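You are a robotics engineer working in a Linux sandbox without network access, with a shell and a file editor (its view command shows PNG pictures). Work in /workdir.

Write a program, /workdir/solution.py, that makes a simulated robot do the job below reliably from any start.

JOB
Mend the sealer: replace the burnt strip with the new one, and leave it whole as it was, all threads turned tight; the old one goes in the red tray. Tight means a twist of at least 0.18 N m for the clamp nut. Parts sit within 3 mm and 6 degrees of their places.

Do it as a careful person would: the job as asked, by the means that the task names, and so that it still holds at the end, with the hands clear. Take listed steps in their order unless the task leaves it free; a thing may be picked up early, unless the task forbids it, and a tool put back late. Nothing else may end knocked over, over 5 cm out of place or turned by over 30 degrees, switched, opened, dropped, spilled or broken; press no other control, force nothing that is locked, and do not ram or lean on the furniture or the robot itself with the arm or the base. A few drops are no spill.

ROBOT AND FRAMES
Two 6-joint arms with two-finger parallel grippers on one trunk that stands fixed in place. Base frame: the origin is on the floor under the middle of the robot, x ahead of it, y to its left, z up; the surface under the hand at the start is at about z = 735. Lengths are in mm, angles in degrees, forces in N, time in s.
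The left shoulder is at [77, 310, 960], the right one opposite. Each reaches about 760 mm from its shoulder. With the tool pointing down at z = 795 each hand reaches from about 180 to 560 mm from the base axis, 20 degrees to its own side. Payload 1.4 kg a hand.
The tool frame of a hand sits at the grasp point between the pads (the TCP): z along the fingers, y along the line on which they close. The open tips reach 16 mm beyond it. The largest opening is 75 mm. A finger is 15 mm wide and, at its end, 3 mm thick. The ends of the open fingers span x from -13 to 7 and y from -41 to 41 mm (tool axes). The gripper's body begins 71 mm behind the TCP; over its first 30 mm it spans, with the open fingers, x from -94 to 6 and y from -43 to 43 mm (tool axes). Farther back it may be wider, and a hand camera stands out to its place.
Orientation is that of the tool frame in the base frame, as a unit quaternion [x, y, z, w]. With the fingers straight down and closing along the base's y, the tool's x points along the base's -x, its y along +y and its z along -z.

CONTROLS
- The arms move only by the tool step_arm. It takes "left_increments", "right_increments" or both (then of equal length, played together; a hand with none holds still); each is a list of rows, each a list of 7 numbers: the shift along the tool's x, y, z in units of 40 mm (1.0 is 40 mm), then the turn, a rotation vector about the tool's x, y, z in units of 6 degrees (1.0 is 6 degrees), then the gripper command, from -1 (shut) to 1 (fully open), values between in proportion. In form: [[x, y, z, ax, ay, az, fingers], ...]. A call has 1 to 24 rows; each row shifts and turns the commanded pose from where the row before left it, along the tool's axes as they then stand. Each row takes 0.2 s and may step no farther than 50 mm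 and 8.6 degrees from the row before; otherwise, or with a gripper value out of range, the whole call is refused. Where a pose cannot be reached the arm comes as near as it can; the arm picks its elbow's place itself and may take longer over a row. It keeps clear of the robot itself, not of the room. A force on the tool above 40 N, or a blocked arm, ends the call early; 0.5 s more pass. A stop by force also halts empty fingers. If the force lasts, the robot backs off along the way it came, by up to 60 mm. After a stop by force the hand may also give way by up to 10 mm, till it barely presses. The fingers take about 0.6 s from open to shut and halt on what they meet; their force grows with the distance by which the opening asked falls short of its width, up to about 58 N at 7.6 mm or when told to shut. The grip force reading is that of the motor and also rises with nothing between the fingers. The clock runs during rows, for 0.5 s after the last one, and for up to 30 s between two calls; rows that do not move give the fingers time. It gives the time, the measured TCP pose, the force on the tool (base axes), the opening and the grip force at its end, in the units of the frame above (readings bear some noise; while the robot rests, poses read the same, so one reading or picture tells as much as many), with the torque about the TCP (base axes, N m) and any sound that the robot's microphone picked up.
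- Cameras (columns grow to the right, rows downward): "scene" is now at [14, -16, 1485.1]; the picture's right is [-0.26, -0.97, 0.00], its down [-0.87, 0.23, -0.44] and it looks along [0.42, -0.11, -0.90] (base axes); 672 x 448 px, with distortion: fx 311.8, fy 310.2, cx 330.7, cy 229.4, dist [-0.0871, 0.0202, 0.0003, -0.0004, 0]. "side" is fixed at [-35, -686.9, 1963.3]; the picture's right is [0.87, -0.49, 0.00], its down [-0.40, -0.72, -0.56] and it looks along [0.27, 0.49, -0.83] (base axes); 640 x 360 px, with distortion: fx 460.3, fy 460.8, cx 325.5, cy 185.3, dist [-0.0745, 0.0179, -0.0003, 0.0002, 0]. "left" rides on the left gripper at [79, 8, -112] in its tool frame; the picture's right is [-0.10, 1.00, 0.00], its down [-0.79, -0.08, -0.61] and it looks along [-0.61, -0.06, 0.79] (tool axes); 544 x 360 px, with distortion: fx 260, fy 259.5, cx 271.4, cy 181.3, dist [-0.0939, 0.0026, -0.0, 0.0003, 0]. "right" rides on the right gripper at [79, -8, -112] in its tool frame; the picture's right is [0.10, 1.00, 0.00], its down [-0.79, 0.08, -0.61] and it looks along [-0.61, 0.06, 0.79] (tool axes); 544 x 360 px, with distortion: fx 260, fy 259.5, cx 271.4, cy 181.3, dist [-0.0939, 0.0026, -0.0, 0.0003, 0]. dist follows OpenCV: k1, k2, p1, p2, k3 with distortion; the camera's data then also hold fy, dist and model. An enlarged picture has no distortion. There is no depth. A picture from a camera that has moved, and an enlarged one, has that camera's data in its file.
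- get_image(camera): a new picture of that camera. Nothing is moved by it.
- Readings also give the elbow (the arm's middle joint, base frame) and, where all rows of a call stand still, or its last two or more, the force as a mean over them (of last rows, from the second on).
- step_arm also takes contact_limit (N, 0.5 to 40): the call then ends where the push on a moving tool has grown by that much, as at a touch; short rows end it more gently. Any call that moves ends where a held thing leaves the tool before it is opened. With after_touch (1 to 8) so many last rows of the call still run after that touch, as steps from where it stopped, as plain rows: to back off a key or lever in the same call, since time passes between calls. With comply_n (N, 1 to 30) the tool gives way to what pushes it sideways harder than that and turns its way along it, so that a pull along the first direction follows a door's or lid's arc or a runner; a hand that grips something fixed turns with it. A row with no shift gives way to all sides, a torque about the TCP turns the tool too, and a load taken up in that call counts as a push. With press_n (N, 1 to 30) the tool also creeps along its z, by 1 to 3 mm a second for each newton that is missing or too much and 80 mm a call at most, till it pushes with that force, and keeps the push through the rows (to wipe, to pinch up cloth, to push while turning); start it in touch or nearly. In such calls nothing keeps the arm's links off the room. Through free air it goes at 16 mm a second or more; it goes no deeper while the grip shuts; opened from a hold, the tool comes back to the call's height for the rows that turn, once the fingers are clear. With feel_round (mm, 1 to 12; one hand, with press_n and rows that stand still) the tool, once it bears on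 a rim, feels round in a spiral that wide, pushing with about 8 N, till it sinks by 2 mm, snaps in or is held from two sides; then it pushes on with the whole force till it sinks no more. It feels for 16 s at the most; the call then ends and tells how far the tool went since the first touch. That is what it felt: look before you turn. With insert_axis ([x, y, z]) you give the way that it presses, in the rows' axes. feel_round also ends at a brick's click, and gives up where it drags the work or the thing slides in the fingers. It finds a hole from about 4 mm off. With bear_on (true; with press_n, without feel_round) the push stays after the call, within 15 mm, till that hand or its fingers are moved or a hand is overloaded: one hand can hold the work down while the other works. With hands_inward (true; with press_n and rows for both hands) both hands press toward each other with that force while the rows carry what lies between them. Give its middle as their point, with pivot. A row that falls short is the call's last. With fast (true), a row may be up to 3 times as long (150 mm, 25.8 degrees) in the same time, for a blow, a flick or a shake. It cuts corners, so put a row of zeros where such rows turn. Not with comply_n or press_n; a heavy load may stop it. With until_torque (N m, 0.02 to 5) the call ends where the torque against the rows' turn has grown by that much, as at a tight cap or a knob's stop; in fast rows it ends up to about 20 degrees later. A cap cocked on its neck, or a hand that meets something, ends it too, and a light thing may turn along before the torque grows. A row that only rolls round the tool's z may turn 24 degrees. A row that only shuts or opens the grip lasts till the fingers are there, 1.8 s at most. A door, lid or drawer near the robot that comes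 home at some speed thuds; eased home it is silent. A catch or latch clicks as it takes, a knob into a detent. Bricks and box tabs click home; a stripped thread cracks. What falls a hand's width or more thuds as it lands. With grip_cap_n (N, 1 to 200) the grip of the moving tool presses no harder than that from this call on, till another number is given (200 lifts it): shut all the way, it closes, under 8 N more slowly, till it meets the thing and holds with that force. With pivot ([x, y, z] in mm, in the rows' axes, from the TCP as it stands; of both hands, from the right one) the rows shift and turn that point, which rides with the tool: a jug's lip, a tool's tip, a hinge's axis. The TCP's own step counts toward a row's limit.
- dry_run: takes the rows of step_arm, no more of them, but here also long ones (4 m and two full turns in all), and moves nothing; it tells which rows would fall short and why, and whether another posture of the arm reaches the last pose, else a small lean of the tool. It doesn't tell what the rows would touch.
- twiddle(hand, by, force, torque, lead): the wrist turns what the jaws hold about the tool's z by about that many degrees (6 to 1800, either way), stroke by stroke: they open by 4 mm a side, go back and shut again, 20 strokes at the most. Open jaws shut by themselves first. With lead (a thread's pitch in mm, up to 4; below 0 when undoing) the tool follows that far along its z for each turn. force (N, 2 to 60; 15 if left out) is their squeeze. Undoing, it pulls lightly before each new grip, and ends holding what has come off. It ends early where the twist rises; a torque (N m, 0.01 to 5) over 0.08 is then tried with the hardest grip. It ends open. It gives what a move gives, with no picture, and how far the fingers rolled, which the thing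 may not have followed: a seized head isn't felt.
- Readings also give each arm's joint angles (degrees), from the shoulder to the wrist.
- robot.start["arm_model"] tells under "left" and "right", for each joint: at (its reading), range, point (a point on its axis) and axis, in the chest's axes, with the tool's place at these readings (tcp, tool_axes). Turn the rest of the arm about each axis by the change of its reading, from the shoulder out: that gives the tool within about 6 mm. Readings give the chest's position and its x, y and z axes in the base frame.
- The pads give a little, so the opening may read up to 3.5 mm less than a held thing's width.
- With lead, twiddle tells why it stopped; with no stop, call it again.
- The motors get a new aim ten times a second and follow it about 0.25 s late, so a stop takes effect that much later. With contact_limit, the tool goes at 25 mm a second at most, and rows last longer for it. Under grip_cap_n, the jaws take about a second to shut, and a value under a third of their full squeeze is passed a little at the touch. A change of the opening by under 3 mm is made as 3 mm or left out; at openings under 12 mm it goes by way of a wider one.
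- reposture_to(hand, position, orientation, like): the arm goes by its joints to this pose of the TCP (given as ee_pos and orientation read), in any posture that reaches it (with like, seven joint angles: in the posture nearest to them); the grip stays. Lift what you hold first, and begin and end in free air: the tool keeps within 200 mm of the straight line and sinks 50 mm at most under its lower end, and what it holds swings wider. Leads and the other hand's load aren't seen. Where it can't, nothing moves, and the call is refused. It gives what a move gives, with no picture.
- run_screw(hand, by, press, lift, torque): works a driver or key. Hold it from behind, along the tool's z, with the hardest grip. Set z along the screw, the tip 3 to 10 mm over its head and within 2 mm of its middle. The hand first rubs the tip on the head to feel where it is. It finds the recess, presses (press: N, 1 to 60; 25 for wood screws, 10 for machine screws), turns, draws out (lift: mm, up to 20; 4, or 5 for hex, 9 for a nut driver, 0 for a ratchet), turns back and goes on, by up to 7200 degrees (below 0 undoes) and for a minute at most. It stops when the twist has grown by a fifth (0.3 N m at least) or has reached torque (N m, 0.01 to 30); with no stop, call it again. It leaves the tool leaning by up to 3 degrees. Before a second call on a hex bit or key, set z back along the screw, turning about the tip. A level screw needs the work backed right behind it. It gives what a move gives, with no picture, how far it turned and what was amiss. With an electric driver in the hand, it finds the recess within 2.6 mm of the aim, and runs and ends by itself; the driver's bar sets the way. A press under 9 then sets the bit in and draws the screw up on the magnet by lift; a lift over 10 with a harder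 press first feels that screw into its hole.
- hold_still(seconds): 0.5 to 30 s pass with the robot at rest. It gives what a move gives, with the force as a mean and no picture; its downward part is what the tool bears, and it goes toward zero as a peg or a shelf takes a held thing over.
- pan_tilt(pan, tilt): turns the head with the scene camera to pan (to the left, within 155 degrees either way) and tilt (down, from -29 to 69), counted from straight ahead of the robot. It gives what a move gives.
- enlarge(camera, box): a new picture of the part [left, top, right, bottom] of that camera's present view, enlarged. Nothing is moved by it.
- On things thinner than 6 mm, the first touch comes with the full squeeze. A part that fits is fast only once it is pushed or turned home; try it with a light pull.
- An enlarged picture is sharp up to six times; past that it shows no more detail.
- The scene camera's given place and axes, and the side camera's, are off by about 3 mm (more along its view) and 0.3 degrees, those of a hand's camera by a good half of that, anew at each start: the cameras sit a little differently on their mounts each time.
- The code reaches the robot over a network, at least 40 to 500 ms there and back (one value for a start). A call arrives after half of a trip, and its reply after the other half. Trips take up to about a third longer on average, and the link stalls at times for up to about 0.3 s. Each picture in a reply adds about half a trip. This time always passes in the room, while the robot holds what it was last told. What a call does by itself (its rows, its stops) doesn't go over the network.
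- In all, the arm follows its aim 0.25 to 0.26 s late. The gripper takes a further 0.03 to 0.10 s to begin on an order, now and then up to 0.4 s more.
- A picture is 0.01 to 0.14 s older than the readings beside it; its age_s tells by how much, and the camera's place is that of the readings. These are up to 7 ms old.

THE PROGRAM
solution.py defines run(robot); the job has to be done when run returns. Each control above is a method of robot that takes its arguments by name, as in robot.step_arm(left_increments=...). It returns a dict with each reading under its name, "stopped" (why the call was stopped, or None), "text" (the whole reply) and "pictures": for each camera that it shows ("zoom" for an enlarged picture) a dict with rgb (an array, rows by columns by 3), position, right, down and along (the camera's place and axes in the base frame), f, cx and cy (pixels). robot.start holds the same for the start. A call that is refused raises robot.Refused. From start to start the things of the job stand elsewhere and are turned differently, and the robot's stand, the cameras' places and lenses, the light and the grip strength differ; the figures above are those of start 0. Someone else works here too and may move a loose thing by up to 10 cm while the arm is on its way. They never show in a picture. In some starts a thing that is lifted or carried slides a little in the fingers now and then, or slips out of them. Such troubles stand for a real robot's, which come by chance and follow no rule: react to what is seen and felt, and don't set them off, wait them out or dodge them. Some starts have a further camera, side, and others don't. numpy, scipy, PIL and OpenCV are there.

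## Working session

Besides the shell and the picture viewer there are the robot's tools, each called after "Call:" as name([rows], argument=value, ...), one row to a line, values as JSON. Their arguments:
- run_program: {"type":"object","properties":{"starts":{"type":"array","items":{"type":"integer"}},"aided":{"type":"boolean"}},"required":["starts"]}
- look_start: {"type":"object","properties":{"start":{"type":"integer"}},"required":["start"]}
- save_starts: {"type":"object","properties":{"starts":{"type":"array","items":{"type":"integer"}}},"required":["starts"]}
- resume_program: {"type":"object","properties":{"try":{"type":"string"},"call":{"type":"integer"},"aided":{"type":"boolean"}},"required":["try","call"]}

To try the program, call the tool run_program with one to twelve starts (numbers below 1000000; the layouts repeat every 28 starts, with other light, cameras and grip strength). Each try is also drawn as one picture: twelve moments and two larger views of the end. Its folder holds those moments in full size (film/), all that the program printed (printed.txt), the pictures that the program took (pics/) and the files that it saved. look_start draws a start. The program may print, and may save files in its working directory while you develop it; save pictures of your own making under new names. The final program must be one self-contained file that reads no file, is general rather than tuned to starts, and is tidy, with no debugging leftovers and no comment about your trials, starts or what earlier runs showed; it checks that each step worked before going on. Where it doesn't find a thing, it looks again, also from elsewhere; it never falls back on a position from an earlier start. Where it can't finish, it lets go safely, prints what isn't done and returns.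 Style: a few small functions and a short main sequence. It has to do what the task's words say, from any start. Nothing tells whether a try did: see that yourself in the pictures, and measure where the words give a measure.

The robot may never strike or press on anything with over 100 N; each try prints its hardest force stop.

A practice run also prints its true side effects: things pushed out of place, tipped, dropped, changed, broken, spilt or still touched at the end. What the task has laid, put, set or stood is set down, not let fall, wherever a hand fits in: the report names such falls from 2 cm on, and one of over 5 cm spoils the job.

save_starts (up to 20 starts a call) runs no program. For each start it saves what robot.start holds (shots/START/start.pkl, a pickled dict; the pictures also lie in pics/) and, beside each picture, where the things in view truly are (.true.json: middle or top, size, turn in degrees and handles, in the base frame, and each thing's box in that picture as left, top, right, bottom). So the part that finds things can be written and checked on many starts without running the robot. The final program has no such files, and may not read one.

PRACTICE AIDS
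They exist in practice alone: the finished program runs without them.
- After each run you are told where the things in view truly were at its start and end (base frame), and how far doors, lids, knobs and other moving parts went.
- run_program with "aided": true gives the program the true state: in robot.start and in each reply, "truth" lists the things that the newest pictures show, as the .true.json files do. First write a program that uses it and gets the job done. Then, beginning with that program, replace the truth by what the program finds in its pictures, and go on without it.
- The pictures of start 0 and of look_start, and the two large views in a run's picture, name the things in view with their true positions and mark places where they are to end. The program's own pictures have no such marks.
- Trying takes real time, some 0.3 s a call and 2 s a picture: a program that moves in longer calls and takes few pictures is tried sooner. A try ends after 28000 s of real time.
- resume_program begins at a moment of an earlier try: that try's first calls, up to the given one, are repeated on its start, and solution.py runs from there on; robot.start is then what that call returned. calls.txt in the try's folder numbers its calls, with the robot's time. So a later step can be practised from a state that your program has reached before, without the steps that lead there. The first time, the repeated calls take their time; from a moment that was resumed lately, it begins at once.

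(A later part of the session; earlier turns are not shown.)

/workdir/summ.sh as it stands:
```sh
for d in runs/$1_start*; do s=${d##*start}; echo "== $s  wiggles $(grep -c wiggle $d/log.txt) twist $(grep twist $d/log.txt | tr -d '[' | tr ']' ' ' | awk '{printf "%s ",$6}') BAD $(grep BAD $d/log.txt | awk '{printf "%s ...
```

Call:
run_program(starts=[2226,3001,3034,3063,3094,3147,3170,3205,3238,3287,3315,3366])

```text
start 2226: the program ran to its end; ended at 1272 s after 833 calls; force stops 0; side effects: none; picture: runs/057_start2226/film.png
truly, at the start (base frame, mm): new strip middle [260.0, -420.0, 759.0], turned -90.0 degrees; strip cover middle [395.0, -150.0, 811.0], turned -90.0 degrees; clamp collar middle [395.0, -30.0, 813.0], turned -90.0 degrees; clamp collar middle [395.0, -270.0, 813.0], turned -90.0 degrees; clamp nut middle [395.0, -30.0, 826.0], turned -90.0 degrees; clamp nut middle [395.0, -270.0, 826.0], turned -90.0 degrees; red tray top [365.0, 180.0, 750.0], turned -90.0 degrees; bag sealer middle [412.0, -150.0, 810.0], turned -90.0 degrees; green work board middle [345.0, -150.0, 744.0], turned -90.0 degrees; scrap tray middle [365.0, 180.0, 759.0], turned -90.0 degrees; sealer leaflet middle [620.0, -150.0, 868.0], turned -90.0 degrees
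truly, at the end (base frame, mm): new strip middle [396.0, -151.0, 809.0], turned -90.0 degrees; strip cover middle [395.0, -150.0, 811.0], turned -90.0 degrees; clamp collar middle [396.0, -31.0, 813.0], turned -90.0 degrees; clamp collar middle [395.0, -270.0, 813.0], turned -90.0 degrees; clamp nut middle [395.0, -30.0, 826.0], turned -68.0 degrees; clamp nut middle [395.0, -270.0, 826.0], turned -29.0 degrees; burnt strip middle [363.0, 180.0, 755.0], turned 0.0 degrees; red tray top [365.0, 180.0, 750.0], turned -90.0 degrees; scrap tray middle [365.0, 180.0, 759.0], turned -90.0 degrees; bag sealer middle [412.0, -150.0, 810.0], turned -90.0 degrees; green work board middle [345.0, -150.0, 744.0], turned -90.0 degrees

start 3001: the program ran to its end; ended at 1304 s after 772 calls; force stops 0; side effects: none; picture: runs/057_start3001/film.png
truly, at the start (base frame, mm): new strip middle [310.0, -270.0, 759.0], turned -90.0 degrees; strip cover middle [445.0, 0.0, 811.0], turned -90.0 degrees; clamp collar middle [445.0, 120.0, 813.0], turned -90.0 degrees; clamp collar middle [445.0, -120.0, 813.0], turned -90.0 degrees; clamp nut middle [445.0, 120.0, 826.0], turned -90.0 degrees; clamp nut middle [445.0, -120.0, 826.0], turned -90.0 degrees; red tray top [415.0, 330.0, 750.0], turned -90.0 degrees; scrap tray middle [415.0, 330.0, 759.0], turned -90.0 degrees; green work board middle [395.0, 0.0, 744.0], turned -90.0 degrees; bag sealer middle [462.0, 0.0, 810.0], turned -90.0 degrees; sealer leaflet middle [670.0, 0.0, 868.0], turned -90.0 degrees
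truly, at the end (base frame, mm): new strip middle [445.0, 0.0, 809.0], turned -90.0 degrees; strip cover middle [444.0, 1.0, 811.0], turned -90.0 degrees; clamp collar middle [445.0, 119.0, 813.0], turned -113.0 degrees; clamp collar middle [445.0, -120.0, 813.0], turned -92.0 degrees; clamp nut middle [445.0, 120.0, 826.0], turned -5.0 degrees; clamp nut middle [445.0, -120.0, 826.0], turned 151.0 degrees; burnt strip middle [414.0, 332.0, 755.0], turned 0.0 degrees; red tray top [415.0, 330.0, 750.0], turned -90.0 degrees; scrap tray middle [415.0, 330.0, 759.0], turned -90.0 degrees

start 3034: the program ran to its end; ended at 1270 s after 768 calls; force stops 0; side effects: none; picture: runs/057_start3034/film.png
truly, at the start (base frame, mm): new strip middle [310.0, -320.0, 759.0], turned -90.0 degrees; strip cover middle [445.0, -50.0, 811.0], turned -90.0 degrees; clamp collar middle [445.0, 70.0, 813.0], turned -90.0 degrees; clamp collar middle [445.0, -170.0, 813.0], turned -90.0 degrees; clamp nut middle [445.0, 70.0, 826.0], turned -90.0 degrees; clamp nut middle [445.0, -170.0, 826.0], turned -90.0 degrees; red tray top [415.0, 280.0, 750.0], turned -90.0 degrees; scrap tray middle [415.0, 280.0, 759.0], turned -90.0 degrees; bag sealer middle [462.0, -50.0, 810.0], turned -90.0 degrees; green work board middle [395.0, -50.0, 744.0], turned -90.0 degrees; sealer leaflet middle [670.0, -50.0, 868.0], turned -90.0 degrees
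truly, at the end (base frame, mm): new strip middle [445.0, -50.0, 809.0], turned -90.0 degrees; strip cover middle [445.0, -51.0, 811.0], turned -90.0 degrees; clamp collar middle [445.0, 70.0, 813.0], turned -90.0 degrees; clamp collar middle [444.0, -171.0, 813.0], turned -90.0 degrees; clamp nut middle [445.0, 70.0, 826.0], turned -118.0 degrees; clamp nut middle [445.0, -170.0, 826.0], turned -29.0 degrees; burnt strip middle [418.0, 279.0, 755.0], turned 0.0 degrees; red tray top [415.0, 280.0, 750.0], turned -90.0 degrees; scrap tray middle [415.0, 280.0, 759.0], turned -90.0 degrees

start 3063: the program ran to its end; ended at 1374 s after 926 calls; force stops 0; side effects: none; picture: runs/057_start3063/film.png
truly, at the start (base frame, mm): new strip middle [310.0, -420.0, 759.0], turned -90.0 degrees; strip cover middle [445.0, -150.0, 811.0], turned -90.0 degrees; clamp collar middle [445.0, -30.0, 813.0], turned -90.0 degrees; clamp collar middle [445.0, -270.0, 813.0], turned -90.0 degrees; clamp nut middle [445.0, -30.0, 826.0], turned -90.0 degrees; clamp nut middle [445.0, -270.0, 826.0], turned -90.0 degrees; red tray top [415.0, 180.0, 750.0], turned -90.0 degrees; scrap tray middle [415.0, 180.0, 759.0], turned -90.0 degrees
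truly, at the end (base frame, mm): new strip middle [445.0, -150.0, 809.0], turned -90.0 degrees; strip cover middle [446.0, -151.0, 811.0], turned -90.0 degrees; clamp collar middle [446.0, -31.0, 813.0], turned -90.0 degrees; clamp collar middle [446.0, -270.0, 813.0], turned -90.0 degrees; clamp nut middle [445.0, -30.0, 826.0], turned 5.0 degrees; clamp nut middle [445.0, -270.0, 826.0], turned -34.0 degrees; burnt strip middle [416.0, 180.0, 755.0], turned 0.0 degrees; red tray top [415.0, 180.0, 750.0], turned -90.0 degrees; scrap tray middle [415.0, 180.0, 759.0], turned -90.0 degrees; green work board middle [395.0, -150.0, 744.0], turned -90.0 degrees; bag sealer middle [462.0, -150.0, 810.0], turned -90.0 degrees

start 3094: the program ran to its end; ended at 1257 s after 778 calls; force stops 0; side effects: none; picture: runs/057_start3094/film.png
truly, at the start (base frame, mm): new strip middle [260.0, -420.0, 759.0], turned -90.0 degrees; strip cover middle [395.0, -150.0, 811.0], turned -90.0 degrees; clamp collar middle [395.0, -30.0, 813.0], turned -90.0 degrees; clamp collar middle [395.0, -270.0, 813.0], turned -90.0 degrees; clamp nut middle [395.0, -30.0, 826.0], turned -90.0 degrees; clamp nut middle [395.0, -270.0, 826.0], turned -90.0 degrees; red tray top [365.0, 180.0, 750.0], turned -90.0 degrees; bag sealer middle [412.0, -150.0, 810.0], turned -90.0 degrees; green work board middle [345.0, -150.0, 744.0], turned -90.0 degrees; scrap tray middle [365.0, 180.0, 759.0], turned -90.0 degrees; sealer leaflet middle [620.0, -150.0, 868.0], turned -90.0 degrees
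truly, at the end (base frame, mm): new strip middle [395.0, -151.0, 809.0], turned -90.0 degrees; strip cover middle [396.0, -150.0, 811.0], turned -90.0 degrees; clamp collar middle [395.0, -30.0, 813.0], turned -88.0 degrees; clamp collar middle [395.0, -270.0, 813.0], turned -90.0 degrees; clamp nut middle [395.0, -30.0, 826.0], turned -62.0 degrees; clamp nut middle [395.0, -270.0, 826.0], turned -30.0 degrees; burnt strip middle [365.0, 180.0, 755.0], turned 0.0 degrees; red tray top [365.0, 180.0, 750.0], turned -90.0 degrees; scrap tray middle [365.0, 180.0, 759.0], turned -90.0 degrees; bag sealer middle [412.0, -150.0, 810.0], turned -90.0 degrees; green work board middle [345.0, -150.0, 744.0], turned -90.0 degrees

start 3147: the program ran to its end; ended at 1389 s after 964 calls; force stops 0; side effects: none; picture: runs/057_start3147/film.png
truly, at the start (base frame, mm): new strip middle [310.0, -420.0, 759.0], turned -90.0 degrees; strip cover middle [445.0, -150.0, 811.0], turned -90.0 degrees; clamp collar middle [445.0, -30.0, 813.0], turned -90.0 degrees; clamp collar middle [445.0, -270.0, 813.0], turned -90.0 degrees; clamp nut middle [445.0, -30.0, 826.0], turned -90.0 degrees; clamp nut middle [445.0, -270.0, 826.0], turned -90.0 degrees; red tray top [415.0, 180.0, 750.0], turned -90.0 degrees; scrap tray middle [415.0, 180.0, 759.0], turned -90.0 degrees; green work board middle [395.0, -150.0, 744.0], turned -90.0 degrees; bag sealer middle [462.0, -150.0, 810.0], turned -90.0 degrees
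truly, at the end (base frame, mm): new strip middle [445.0, -151.0, 809.0], turned -90.0 degrees; strip cover middle [445.0, -151.0, 811.0], turned -90.0 degrees; clamp collar middle [444.0, -29.0, 813.0], turned -111.0 degrees; clamp collar middle [445.0, -270.0, 813.0], turned -96.0 degrees; clamp nut middle [445.0, -30.0, 826.0], turned -120.0 degrees; clamp nut middle [445.0, -270.0, 826.0], turned -35.0 degrees; burnt strip middle [413.0, 179.0, 755.0], turned 0.0 degrees; red tray top [415.0, 180.0, 750.0], turned -90.0 degrees; scrap tray middle [415.0, 180.0, 759.0], turned -90.0 degrees; green work board middle [395.0, -150.0, 744.0], turned -90.0 degrees; bag sealer middle [462.0, -150.0, 810.0], turned -90.0 degrees

start 3170: the program ran to its end; ended at 1312 s after 888 calls; force stops 0; side effects: none; picture: runs/057_start3170/film.png
truly, at the start (base frame, mm): new strip middle [360.0, -370.0, 759.0], turned -90.0 degrees; strip cover middle [495.0, -100.0, 811.0], turned -90.0 degrees; clamp collar middle [495.0, 20.0, 813.0], turned -90.0 degrees; clamp collar middle [495.0, -220.0, 813.0], turned -90.0 degrees; clamp nut middle [495.0, 20.0, 826.0], turned -90.0 degrees; clamp nut middle [495.0, -220.0, 826.0], turned -90.0 degrees; red tray top [465.0, 230.0, 750.0], turned -90.0 degrees; scrap tray middle [465.0, 230.0, 759.0], turned -90.0 degrees; green work board middle [445.0, -100.0, 744.0], turned -90.0 degrees; bag sealer middle [512.0, -100.0, 810.0], turned -90.0 degrees
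truly, at the end (base frame, mm): new strip middle [495.0, -100.0, 809.0], turned -90.0 degrees; strip cover middle [494.0, -101.0, 811.0], turned -90.0 degrees; clamp collar middle [495.0, 19.0, 813.0], turned -90.0 degrees; clamp collar middle [495.0, -220.0, 813.0], turned -89.0 degrees; clamp nut middle [494.0, 20.0, 826.0], turned -62.0 degrees; clamp nut middle [494.0, -220.0, 826.0], turned -29.0 degrees; burnt strip middle [465.0, 231.0, 755.0], turned 0.0 degrees; red tray top [465.0, 230.0, 750.0], turned -90.0 degrees; scrap tray middle [465.0, 230.0, 759.0], turned -90.0 degrees

start 3205: the program ran to its end; ended at 1535 s after 939 calls; force stops 0; side effects: none; picture: runs/057_start3205/film.png
truly, at the start (base frame, mm): new strip middle [360.0, -370.0, 759.0], turned -90.0 degrees; strip cover middle [495.0, -100.0, 811.0], turned -90.0 degrees; clamp collar middle [495.0, 20.0, 813.0], turned -90.0 degrees; clamp collar middle [495.0, -220.0, 813.0], turned -90.0 degrees; clamp nut middle [495.0, 20.0, 826.0], turned -90.0 degrees; clamp nut middle [495.0, -220.0, 826.0], turned -90.0 degrees; red tray top [465.0, 230.0, 750.0], turned -90.0 degrees; green work board middle [445.0, -100.0, 744.0], turned -90.0 degrees; bag sealer middle [512.0, -100.0, 810.0], turned -90.0 degrees; scrap tray middle [465.0, 230.0, 759.0], turned -90.0 degrees; sealer leaflet middle [720.0, -100.0, 868.0], turned -90.0 degrees
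truly, at the end (base frame, mm): new strip middle [495.0, -100.0, 809.0], turned -90.0 degrees; strip cover middle [495.0, -100.0, 811.0], turned -90.0 degrees; clamp collar middle [495.0, 20.0, 813.0], turned -90.0 degrees; clamp collar middle [494.0, -220.0, 813.0], turned -89.0 degrees; clamp nut middle [495.0, 20.0, 826.0], turned -137.0 degrees; clamp nut middle [495.0, -220.0, 826.0], turned -29.0 degrees; burnt strip middle [466.0, 230.0, 757.0], turned 1.0 degrees; red tray top [465.0, 230.0, 750.0], turned -90.0 degrees; scrap tray middle [465.0, 230.0, 759.0], turned -90.0 degrees

start 3238: the program ran to its end; ended at 1192 s after 746 calls; force stops 0; side effects: none; picture: runs/057_start3238/film.png
truly, at the start (base frame, mm): new strip middle [260.0, -420.0, 759.0], turned -90.0 degrees; strip cover middle [395.0, -150.0, 811.0], turned -90.0 degrees; clamp collar middle [395.0, -30.0, 813.0], turned -90.0 degrees; clamp collar middle [395.0, -270.0, 813.0], turned -90.0 degrees; clamp nut middle [395.0, -30.0, 826.0], turned -90.0 degrees; clamp nut middle [395.0, -270.0, 826.0], turned -90.0 degrees; red tray top [365.0, 180.0, 750.0], turned -90.0 degrees; bag sealer middle [412.0, -150.0, 810.0], turned -90.0 degrees; green work board middle [345.0, -150.0, 744.0], turned -90.0 degrees; scrap tray middle [365.0, 180.0, 759.0], turned -90.0 degrees; sealer leaflet middle [620.0, -150.0, 868.0], turned -90.0 degrees
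truly, at the end (base frame, mm): new strip middle [395.0, -150.0, 809.0], turned -90.0 degrees; strip cover middle [394.0, -150.0, 811.0], turned -90.0 degrees; clamp collar middle [394.0, -30.0, 813.0], turned -90.0 degrees; clamp collar middle [394.0, -271.0, 813.0], turned -90.0 degrees; clamp nut middle [395.0, -30.0, 826.0], turned -82.0 degrees; clamp nut middle [395.0, -270.0, 826.0], turned 162.0 degrees; burnt strip middle [364.0, 181.0, 755.0], turned 0.0 degrees; red tray top [365.0, 180.0, 750.0], turned -90.0 degrees; scrap tray middle [365.0, 180.0, 759.0], turned -90.0 degrees; bag sealer middle [412.0, -150.0, 810.0], turned -90.0 degrees; green work board middle [345.0, -150.0, 744.0], turned -90.0 degrees

start 3287: the program ran to its end; ended at 1246 s after 904 calls; force stops 0; side effects: none; picture: runs/057_start3287/film.png
truly, at the start (base frame, mm): new strip middle [310.0, -420.0, 759.0], turned -90.0 degrees; strip cover middle [445.0, -150.0, 811.0], turned -90.0 degrees; clamp collar middle [445.0, -30.0, 813.0], turned -90.0 degrees; clamp collar middle [445.0, -270.0, 813.0], turned -90.0 degrees; clamp nut middle [445.0, -30.0, 826.0], turned -90.0 degrees; clamp nut middle [445.0, -270.0, 826.0], turned -90.0 degrees; red tray top [415.0, 180.0, 750.0], turned -90.0 degrees; green work board middle [395.0, -150.0, 744.0], turned -90.0 degrees; bag sealer middle [462.0, -150.0, 810.0], turned -90.0 degrees; scrap tray middle [415.0, 180.0, 759.0], turned -90.0 degrees
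truly, at the end (base frame, mm): new strip middle [445.0, -150.0, 809.0], turned -90.0 degrees; strip cover middle [445.0, -149.0, 811.0], turned -90.0 degrees; clamp collar middle [445.0, -31.0, 813.0], turned -91.0 degrees; clamp collar middle [444.0, -270.0, 813.0], turned -101.0 degrees; clamp nut middle [445.0, -30.0, 826.0], turned -126.0 degrees; clamp nut middle [444.0, -270.0, 826.0], turned 164.0 degrees; burnt strip middle [415.0, 181.0, 755.0], turned 0.0 degrees; red tray top [415.0, 180.0, 750.0], turned -90.0 degrees; scrap tray middle [415.0, 180.0, 759.0], turned -90.0 degrees; green work board middle [395.0, -150.0, 744.0], turned -90.0 degrees; bag sealer middle [462.0, -150.0, 810.0], turned -90.0 degrees

start 3315: the program ran to its end; ended at 1486 s after 993 calls; force stops 0; side effects: none; picture: runs/057_start3315/film.png
truly, at the start (base frame, mm): new strip middle [310.0, -420.0, 759.0], turned -90.0 degrees; strip cover middle [445.0, -150.0, 811.0], turned -90.0 degrees; clamp collar middle [445.0, -30.0, 813.0], turned -90.0 degrees; clamp collar middle [445.0, -270.0, 813.0], turned -90.0 degrees; clamp nut middle [445.0, -30.0, 826.0], turned -90.0 degrees; clamp nut middle [445.0, -270.0, 826.0], turned -90.0 degrees; red tray top [415.0, 180.0, 750.0], turned -90.0 degrees; bag sealer middle [462.0, -150.0, 810.0], turned -90.0 degrees; green work board middle [395.0, -150.0, 744.0], turned -90.0 degrees; scrap tray middle [415.0, 180.0, 759.0], turned -90.0 degrees; sealer leaflet middle [670.0, -150.0, 868.0], turned -90.0 degrees
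truly, at the end (base frame, mm): new strip middle [445.0, -150.0, 809.0], turned -90.0 degrees; strip cover middle [446.0, -151.0, 811.0], turned -90.0 degrees; clamp collar middle [445.0, -30.0, 813.0], turned -89.0 degrees; clamp collar middle [444.0, -270.0, 813.0], turned -90.0 degrees; clamp nut middle [445.0, -30.0, 826.0], turned 0.0 degrees; clamp nut middle [445.0, -270.0, 826.0], turned -21.0 degrees; burnt strip middle [416.0, 180.0, 755.0], turned 0.0 degrees; red tray top [415.0, 180.0, 750.0], turned -90.0 degrees; scrap tray middle [415.0, 180.0, 759.0], turned -90.0 degrees; green work board middle [395.0, -150.0, 744.0], turned -90.0 degrees; bag sealer middle [462.0, -150.0, 810.0], turned -90.0 degrees

start 3366: the program ran to its end; ended at 1513 s after 849 calls; force stops 0; side effects: none; picture: runs/057_start3366/film.png
truly, at the start (base frame, mm): new strip middle [360.0, -370.0, 759.0], turned -90.0 degrees; strip cover middle [495.0, -100.0, 811.0], turned -90.0 degrees; clamp collar middle [495.0, 20.0, 813.0], turned -90.0 degrees; clamp collar middle [495.0, -220.0, 813.0], turned -90.0 degrees; clamp nut middle [495.0, 20.0, 826.0], turned -90.0 degrees; clamp nut middle [495.0, -220.0, 826.0], turned -90.0 degrees; red tray top [465.0, 230.0, 750.0], turned -90.0 degrees; green work board middle [445.0, -100.0, 744.0], turned -90.0 degrees; bag sealer middle [512.0, -100.0, 810.0], turned -90.0 degrees; scrap tray middle [465.0, 230.0, 759.0], turned -90.0 degrees; sealer leaflet middle [720.0, -100.0, 868.0], turned -90.0 degrees
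truly, at the end (base frame, mm): new strip middle [495.0, -100.0, 809.0], turned -90.0 degrees; strip cover middle [495.0, -101.0, 811.0], turned -90.0 degrees; clamp collar middle [495.0, 20.0, 813.0], turned -91.0 degrees; clamp collar middle [495.0, -220.0, 813.0], turned -93.0 degrees; clamp nut middle [495.0, 20.0, 826.0], turned -123.0 degrees; clamp nut middle [494.0, -220.0, 826.0], turned -32.0 degrees; burnt strip middle [463.0, 230.0, 755.0], turned 0.0 degrees; red tray top [465.0, 230.0, 750.0], turned -90.0 degrees; scrap tray middle [465.0, 230.0, 759.0], turned -90.0 degrees
```

```bash
cd /workdir && bash summ.sh 057 | sed 's/ BAD .*//' | cut -c1-120 | head -60
```

```text
== 2226  wiggles 4 twist 0.44 0.34 
[735 1087] INSERTED right nut 1
== 3001  wiggles 4 twist 0.37 0.35 
[464 768] MISHAP the left collar has been moved
== 3034  wiggles 1 twist 0.36 0.41 
== 3063  wiggles 2 twist 0.38 0.39 
[367 599] MISHAP the burnt strip was not where it had been
[466 726] MISHAP the new strip is not in its place
== 3094  wiggles 3 twist 0.44 0.44 
[477 759] INSERTED right collar 1
== 3147  wiggles 6 twist 0.38 0.41 
[388 581] MISHAP the new strip slipped out of the fingers
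[423 634] MISHAP the new strip has been moved
[439 680] MISHAP the new strip was not where it had been
[573 858] INSERTED new strip 3
[388 581] STOP stopped in row 6 (right hand): the held thing left the tool; the commanded pose is now the measured one [
== 3170  wiggles 3 twist 0.32 0.33 
== 3205  wiggles 3 twist 0.46 0.43 
[381 662] MISHAP the left arm was stopped on its way: stopped in row 3 (left hand): the held thing left the tool; the co
[391 684] MISHAP the burnt strip has been moved
[380 661] STOP stopped in row 3 (left hand): the held thing left the tool; the commanded pose is now the measured one ['
== 3238  wiggles 0 twist 0.42 0.39 
== 3287  wiggles 3 twist 0.29 0.42 0.34 
[334 505] MISHAP the burnt strip slipped out of the fingers
[334 505] STOP stopped in row 5 (right hand): the held thing left the tool; the commanded pose is now the measured one [
== 3315  wiggles 2 twist 0.45 0.44 
[461 733] MISHAP the new strip is not in its place
[509 785] MISHAP the new strip is not in its place
[718 1029] INSERTED left nut 1
== 3366  wiggles 2 twist 0.38 0.34 
```

```bash
cd /workdir && for s in 057_start3063 057_start3315 049_start2399 057_start3147; do echo "== $s"; awk '/MOVE new strip seat/{p=1} /moved new strip/{p=0} p' runs/$s/log.txt | grep -E "ALIGNED|holes|wiggle|INSERTED|MISHAP|found new strip \[ ?-?[0-9]\.|MOVE" | sed 's/  */ /g' | cut -c1-110; done
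```

```text
== 057_start3063
[391 638] MOVE new strip seat right [-131.43 -276.27] -90 0 [ 40.62 -299.92] -100 False -30.0 [0. 0.]
[415 673] MOVE new strip seat right [ 41.26 -300.99] 80 0 [0. 0.] 90 True -30.0 [0. 0.]
[456 718] ALIGNED new strip 3 [-0.14 -0.32 12.49 0.12 -0.08 -0.04]
[458 720] holes [-0.64 -0.28 4.19 -0.64 -0.52 4.48] [0.1 0.1 1.5]
[460 722] holes [-0.36 -0.3 0.5 -0.36 -0.18 0.26] [-0.8 -0.2 2.4]
[460 722] INSERTED new strip 0
[466 726] found new strip [0.58 0.36 3.5 ] 90 0 2 False 
[466 726] MISHAP the new strip is not in its place
[470 734] MOVE new strip seat right [0.58 0.36] 90 0 [0. 0.] 90 True -30.0 [0. 0.]
[473 738] found new strip [0.63 0.56 4.71] 89 0 3 False 
[476 743] found new strip [0.87 1. 4.61] 90 0 3 False 
[493 760] ALIGNED new strip 2 [ 0.28 0.01 13.73 -0.22 0.05 0.04]
[495 763] holes [0.36 0.19 3.35 0.35 0.29 2.47] [ 0.1 -0.2 1. ]
[497 764] holes [ 1.09 0.08 -1.05 1.08 0.37 -2.99] [-0.9 0.4 3.2]
[497 764] INSERTED new strip 0
[503 769] found new strip [-0.4 1.25 -0.42] 90 0 0 True 
== 057_start3315
[395 652] MOVE new strip seat right [-130.12 -276.89] -90 0 [ 42.04 -299.72] -100 False -30.0 [0. 0.]
[417 683] MOVE new strip seat right [ 42.81 -300.95] 80 0 [0. 0.] 90 True -30.0 [0. 0.]
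[451 724] ALIGNED new strip 3 [-0.24 0.41 12.89 0.27 0.11 -0. ]
[453 726] holes [0.24 0.16 2.82 0.24 0.23 3.25] [-1.3 -0.7 0.6]
[455 728] holes [ 0.08 -0.27 1.69 0.08 -0.25 1.51] [-0.9 0. 2.4]
[455 728] INSERTED new strip 0
[461 733] found new strip [0.99 0.24 4.06] 90 0 2 False 
[461 733] MISHAP the new strip is not in its place
[465 741] MOVE new strip seat right [0.99 0.24] 90 0 [0. 0.] 90 True -30.0 [0. 0.]
[468 745] found new strip [1.21 0.75 5.15] 90 0 3 False 
[471 750] found new strip [1.31 1.16 5.14] 90 0 3 False 
[499 776] ALIGNED new strip 4 [-0.43 0.15 11.74 -0.08 0.02 -0.11]
[501 779] holes [ 0.04 0.36 4.31 0.04 -0. 3.69] [-1.6 0.4 1.6]
[503 780] holes [0.42 0.25 0.52 0.42 0.21 1.32] [-3.8 0.5 1.1]
[503 780] INSERTED new strip 0
[509 785] found new strip [0.96 0.47 4.19] 90 0 2 False 
[509 785] MISHAP the new strip is not in its place
[513 796] MOVE new strip seat right [0.96 0.47] 90 0 [0. 0.] 90 True -30.0 [0. 0.]
[516 801] found new strip [1.04 0.89 5.39] 90 0 3 False 
[519 806] found new strip [1.25 1.65 5.23] 90 0 3 False 
[540 827] ALIGNED new strip 2 [-0.18 -0.08 11.97 0.07 0.26 -0.12]
[542 830] holes [-0.1 0.71 2.23 -0.1 0.15 2.48] [0.1 0. 1.4]
[544 832] holes [-0. 0.69 -0.41 -0.01 0.6 -1.32] [0.2 0.4 1.9]
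[544 832] INSERTED new strip 0
[550 836] found new strip [-0.06 0.3 0.34] 90 0 0 True 
== 049_start2399
[331 558] MOVE new strip seat right [-131.96 -274.02] 90 0 [0. 0.] 90 True -30.0 [0. 0.]
[358 590] ALIGNED new strip 2 [-0.16 0.12 12.9 -0.25 0.08 0.06]
[360 592] holes [ 0.83 0.04 7.11 0.83 -0.08 8.07] [-3.1 -1. 0.6]
[360 592] wiggle 2
[363 603] holes [-0.18 0.26 5.4 -0.19 0.74 3.71] [-5.7 -1.6 -0.5]
[365 605] holes [ 1.67 -0.29 1.26 1.67 0.5 1.64] [4. 1.3 1.1]
[365 605] INSERTED new strip 0
[371 610] found new strip [0.83 1.15 3.51] 90 0 2 False 
[371 610] MISHAP the new strip is not in its place
[375 618] MOVE new strip seat left [0.83 1.15] -90 0 [0. 0.] -90 True -30.0 [0. 0.]
[378 623] found new strip [ 1.72 -0.86 4.98] -90 0 -3 False 
[381 631] found new strip [ 1.6 -0.57 5.07] -90 0 -3 False 
[411 662] ALIGNED new strip 3 [ 0.66 -0.09 13.47 -0.11 -0.13 0.02]
[413 665] holes [-0.96 -0.55 7.94 -0.96 -0.72 8.02] [-1. 0.5 3. ]
[413 665] wiggle 2
[416 676] holes [-0.49 0.38 0.67 -0.49 0.97 1.22] [ 8.1 -5. -0.4]
[418 677] holes [-0.01 -0.35 -0.95 -0.01 0.18 -0.67] [ 4.3 -3.4 4.9]
[418 677] INSERTED new strip 0
[424 682] found new strip [-0.13 -0.18 0.5 ] -90 0 0 True 
== 057_start3147
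[376 563] MOVE new strip seat right [-131.87 -276.06] -90 0 [ 40.14 -299.98] -100 False -30.0 [0. 0.]
[388 581] MISHAP the new strip slipped out of the fingers
[395 589] MOVE new strip seat right [-131.87 -274.06] -90 0 [ 40.14 -299.98] -100 False 0.0 [0. 0.]
[423 634] MISHAP the new strip has been moved
[427 645] MOVE new strip seat right [ 38.77 -290.57] 80 0 [0. 0.] 90 True -30.0 [0. 0.]
[439 680] MISHAP the new strip was not where it had been
[439 680] MOVE new strip seat right [ 78.15 -323.96] 84 0 [ 50.13 -279.98] 80 False 0.0 [0. 0.]
[462 712] MOVE new strip seat right [ 51.32 -279.03] 80 0 [0. 0.] 90 True -30.0 [0. 0.]
[489 752] ALIGNED new strip 2 [-0.1 0.29 13.55 -0.14 0.09 -0.09]
[491 754] holes [ 0.19 0.36 8.8 0.16 -0.12 5.59] [1.8 0.9 5. ]
[491 754] wiggle 2
[494 765] holes [-0.27 0.45 8.44 -0.28 0.84 6.1 ] [-3.6 0.4 2.6]
[494 765] wiggle 3.5
[497 776] holes [-1.18 -1.03 8.47 -1.2 -0.05 5.58] [-3.5 0.3 2.7]
[523 791] ALIGNED new strip 4 [-0.38 -0.43 12.18 -0.06 0.19 -0.07]
[525 793] holes [-0.27 -0.25 8.13 -0.27 -0.43 7.36] [-0.9 -0.5 4. ]
[525 793] wiggle 2
[528 804] holes [-0.89 0.55 8.53 -0.91 0.09 6.44] [-2.6 -0.1 2.2]
[528 804] wiggle 3.5
[531 814] holes [-6.12 0.4 7.89 -6.13 0.5 5.88] [-3.9 -0.3 2.4]
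[544 822] ALIGNED new strip 2 [ 0.02 0.3 13.46 0.08 0.13 -0. ]
[546 824] holes [-0.27 0.28 8.7 -0.27 0.24 8.31] [-1.2 0.4 4.9]
[546 824] wiggle 2
[549 835] holes [-1.27 0.65 8.83 -1.27 0.04 7.32] [-2.9 -0.1 2. ]
[549 835] wiggle 3.5
[552 845] holes [-1.28 0.06 8.83 -1.3 0.18 6.24] [-2.5 0.9 2.2]
[569 855] ALIGNED new strip 3 [-0.24 -0.03 13.45 0.02 -0.23 0.1 ]
[571 857] holes [ 0.21 -0.38 3.27 0.21 -0.13 3.39] [-0.3 0.2 1. ]
[573 858] holes [-0.05 0.59 -0.77 -0.05 0.56 -0.78] [-0.8 0.4 2.5]
[573 858] INSERTED new strip 3
[579 862] found new strip [-0.28 -0.37 0.59] 90 0 0 True 
```

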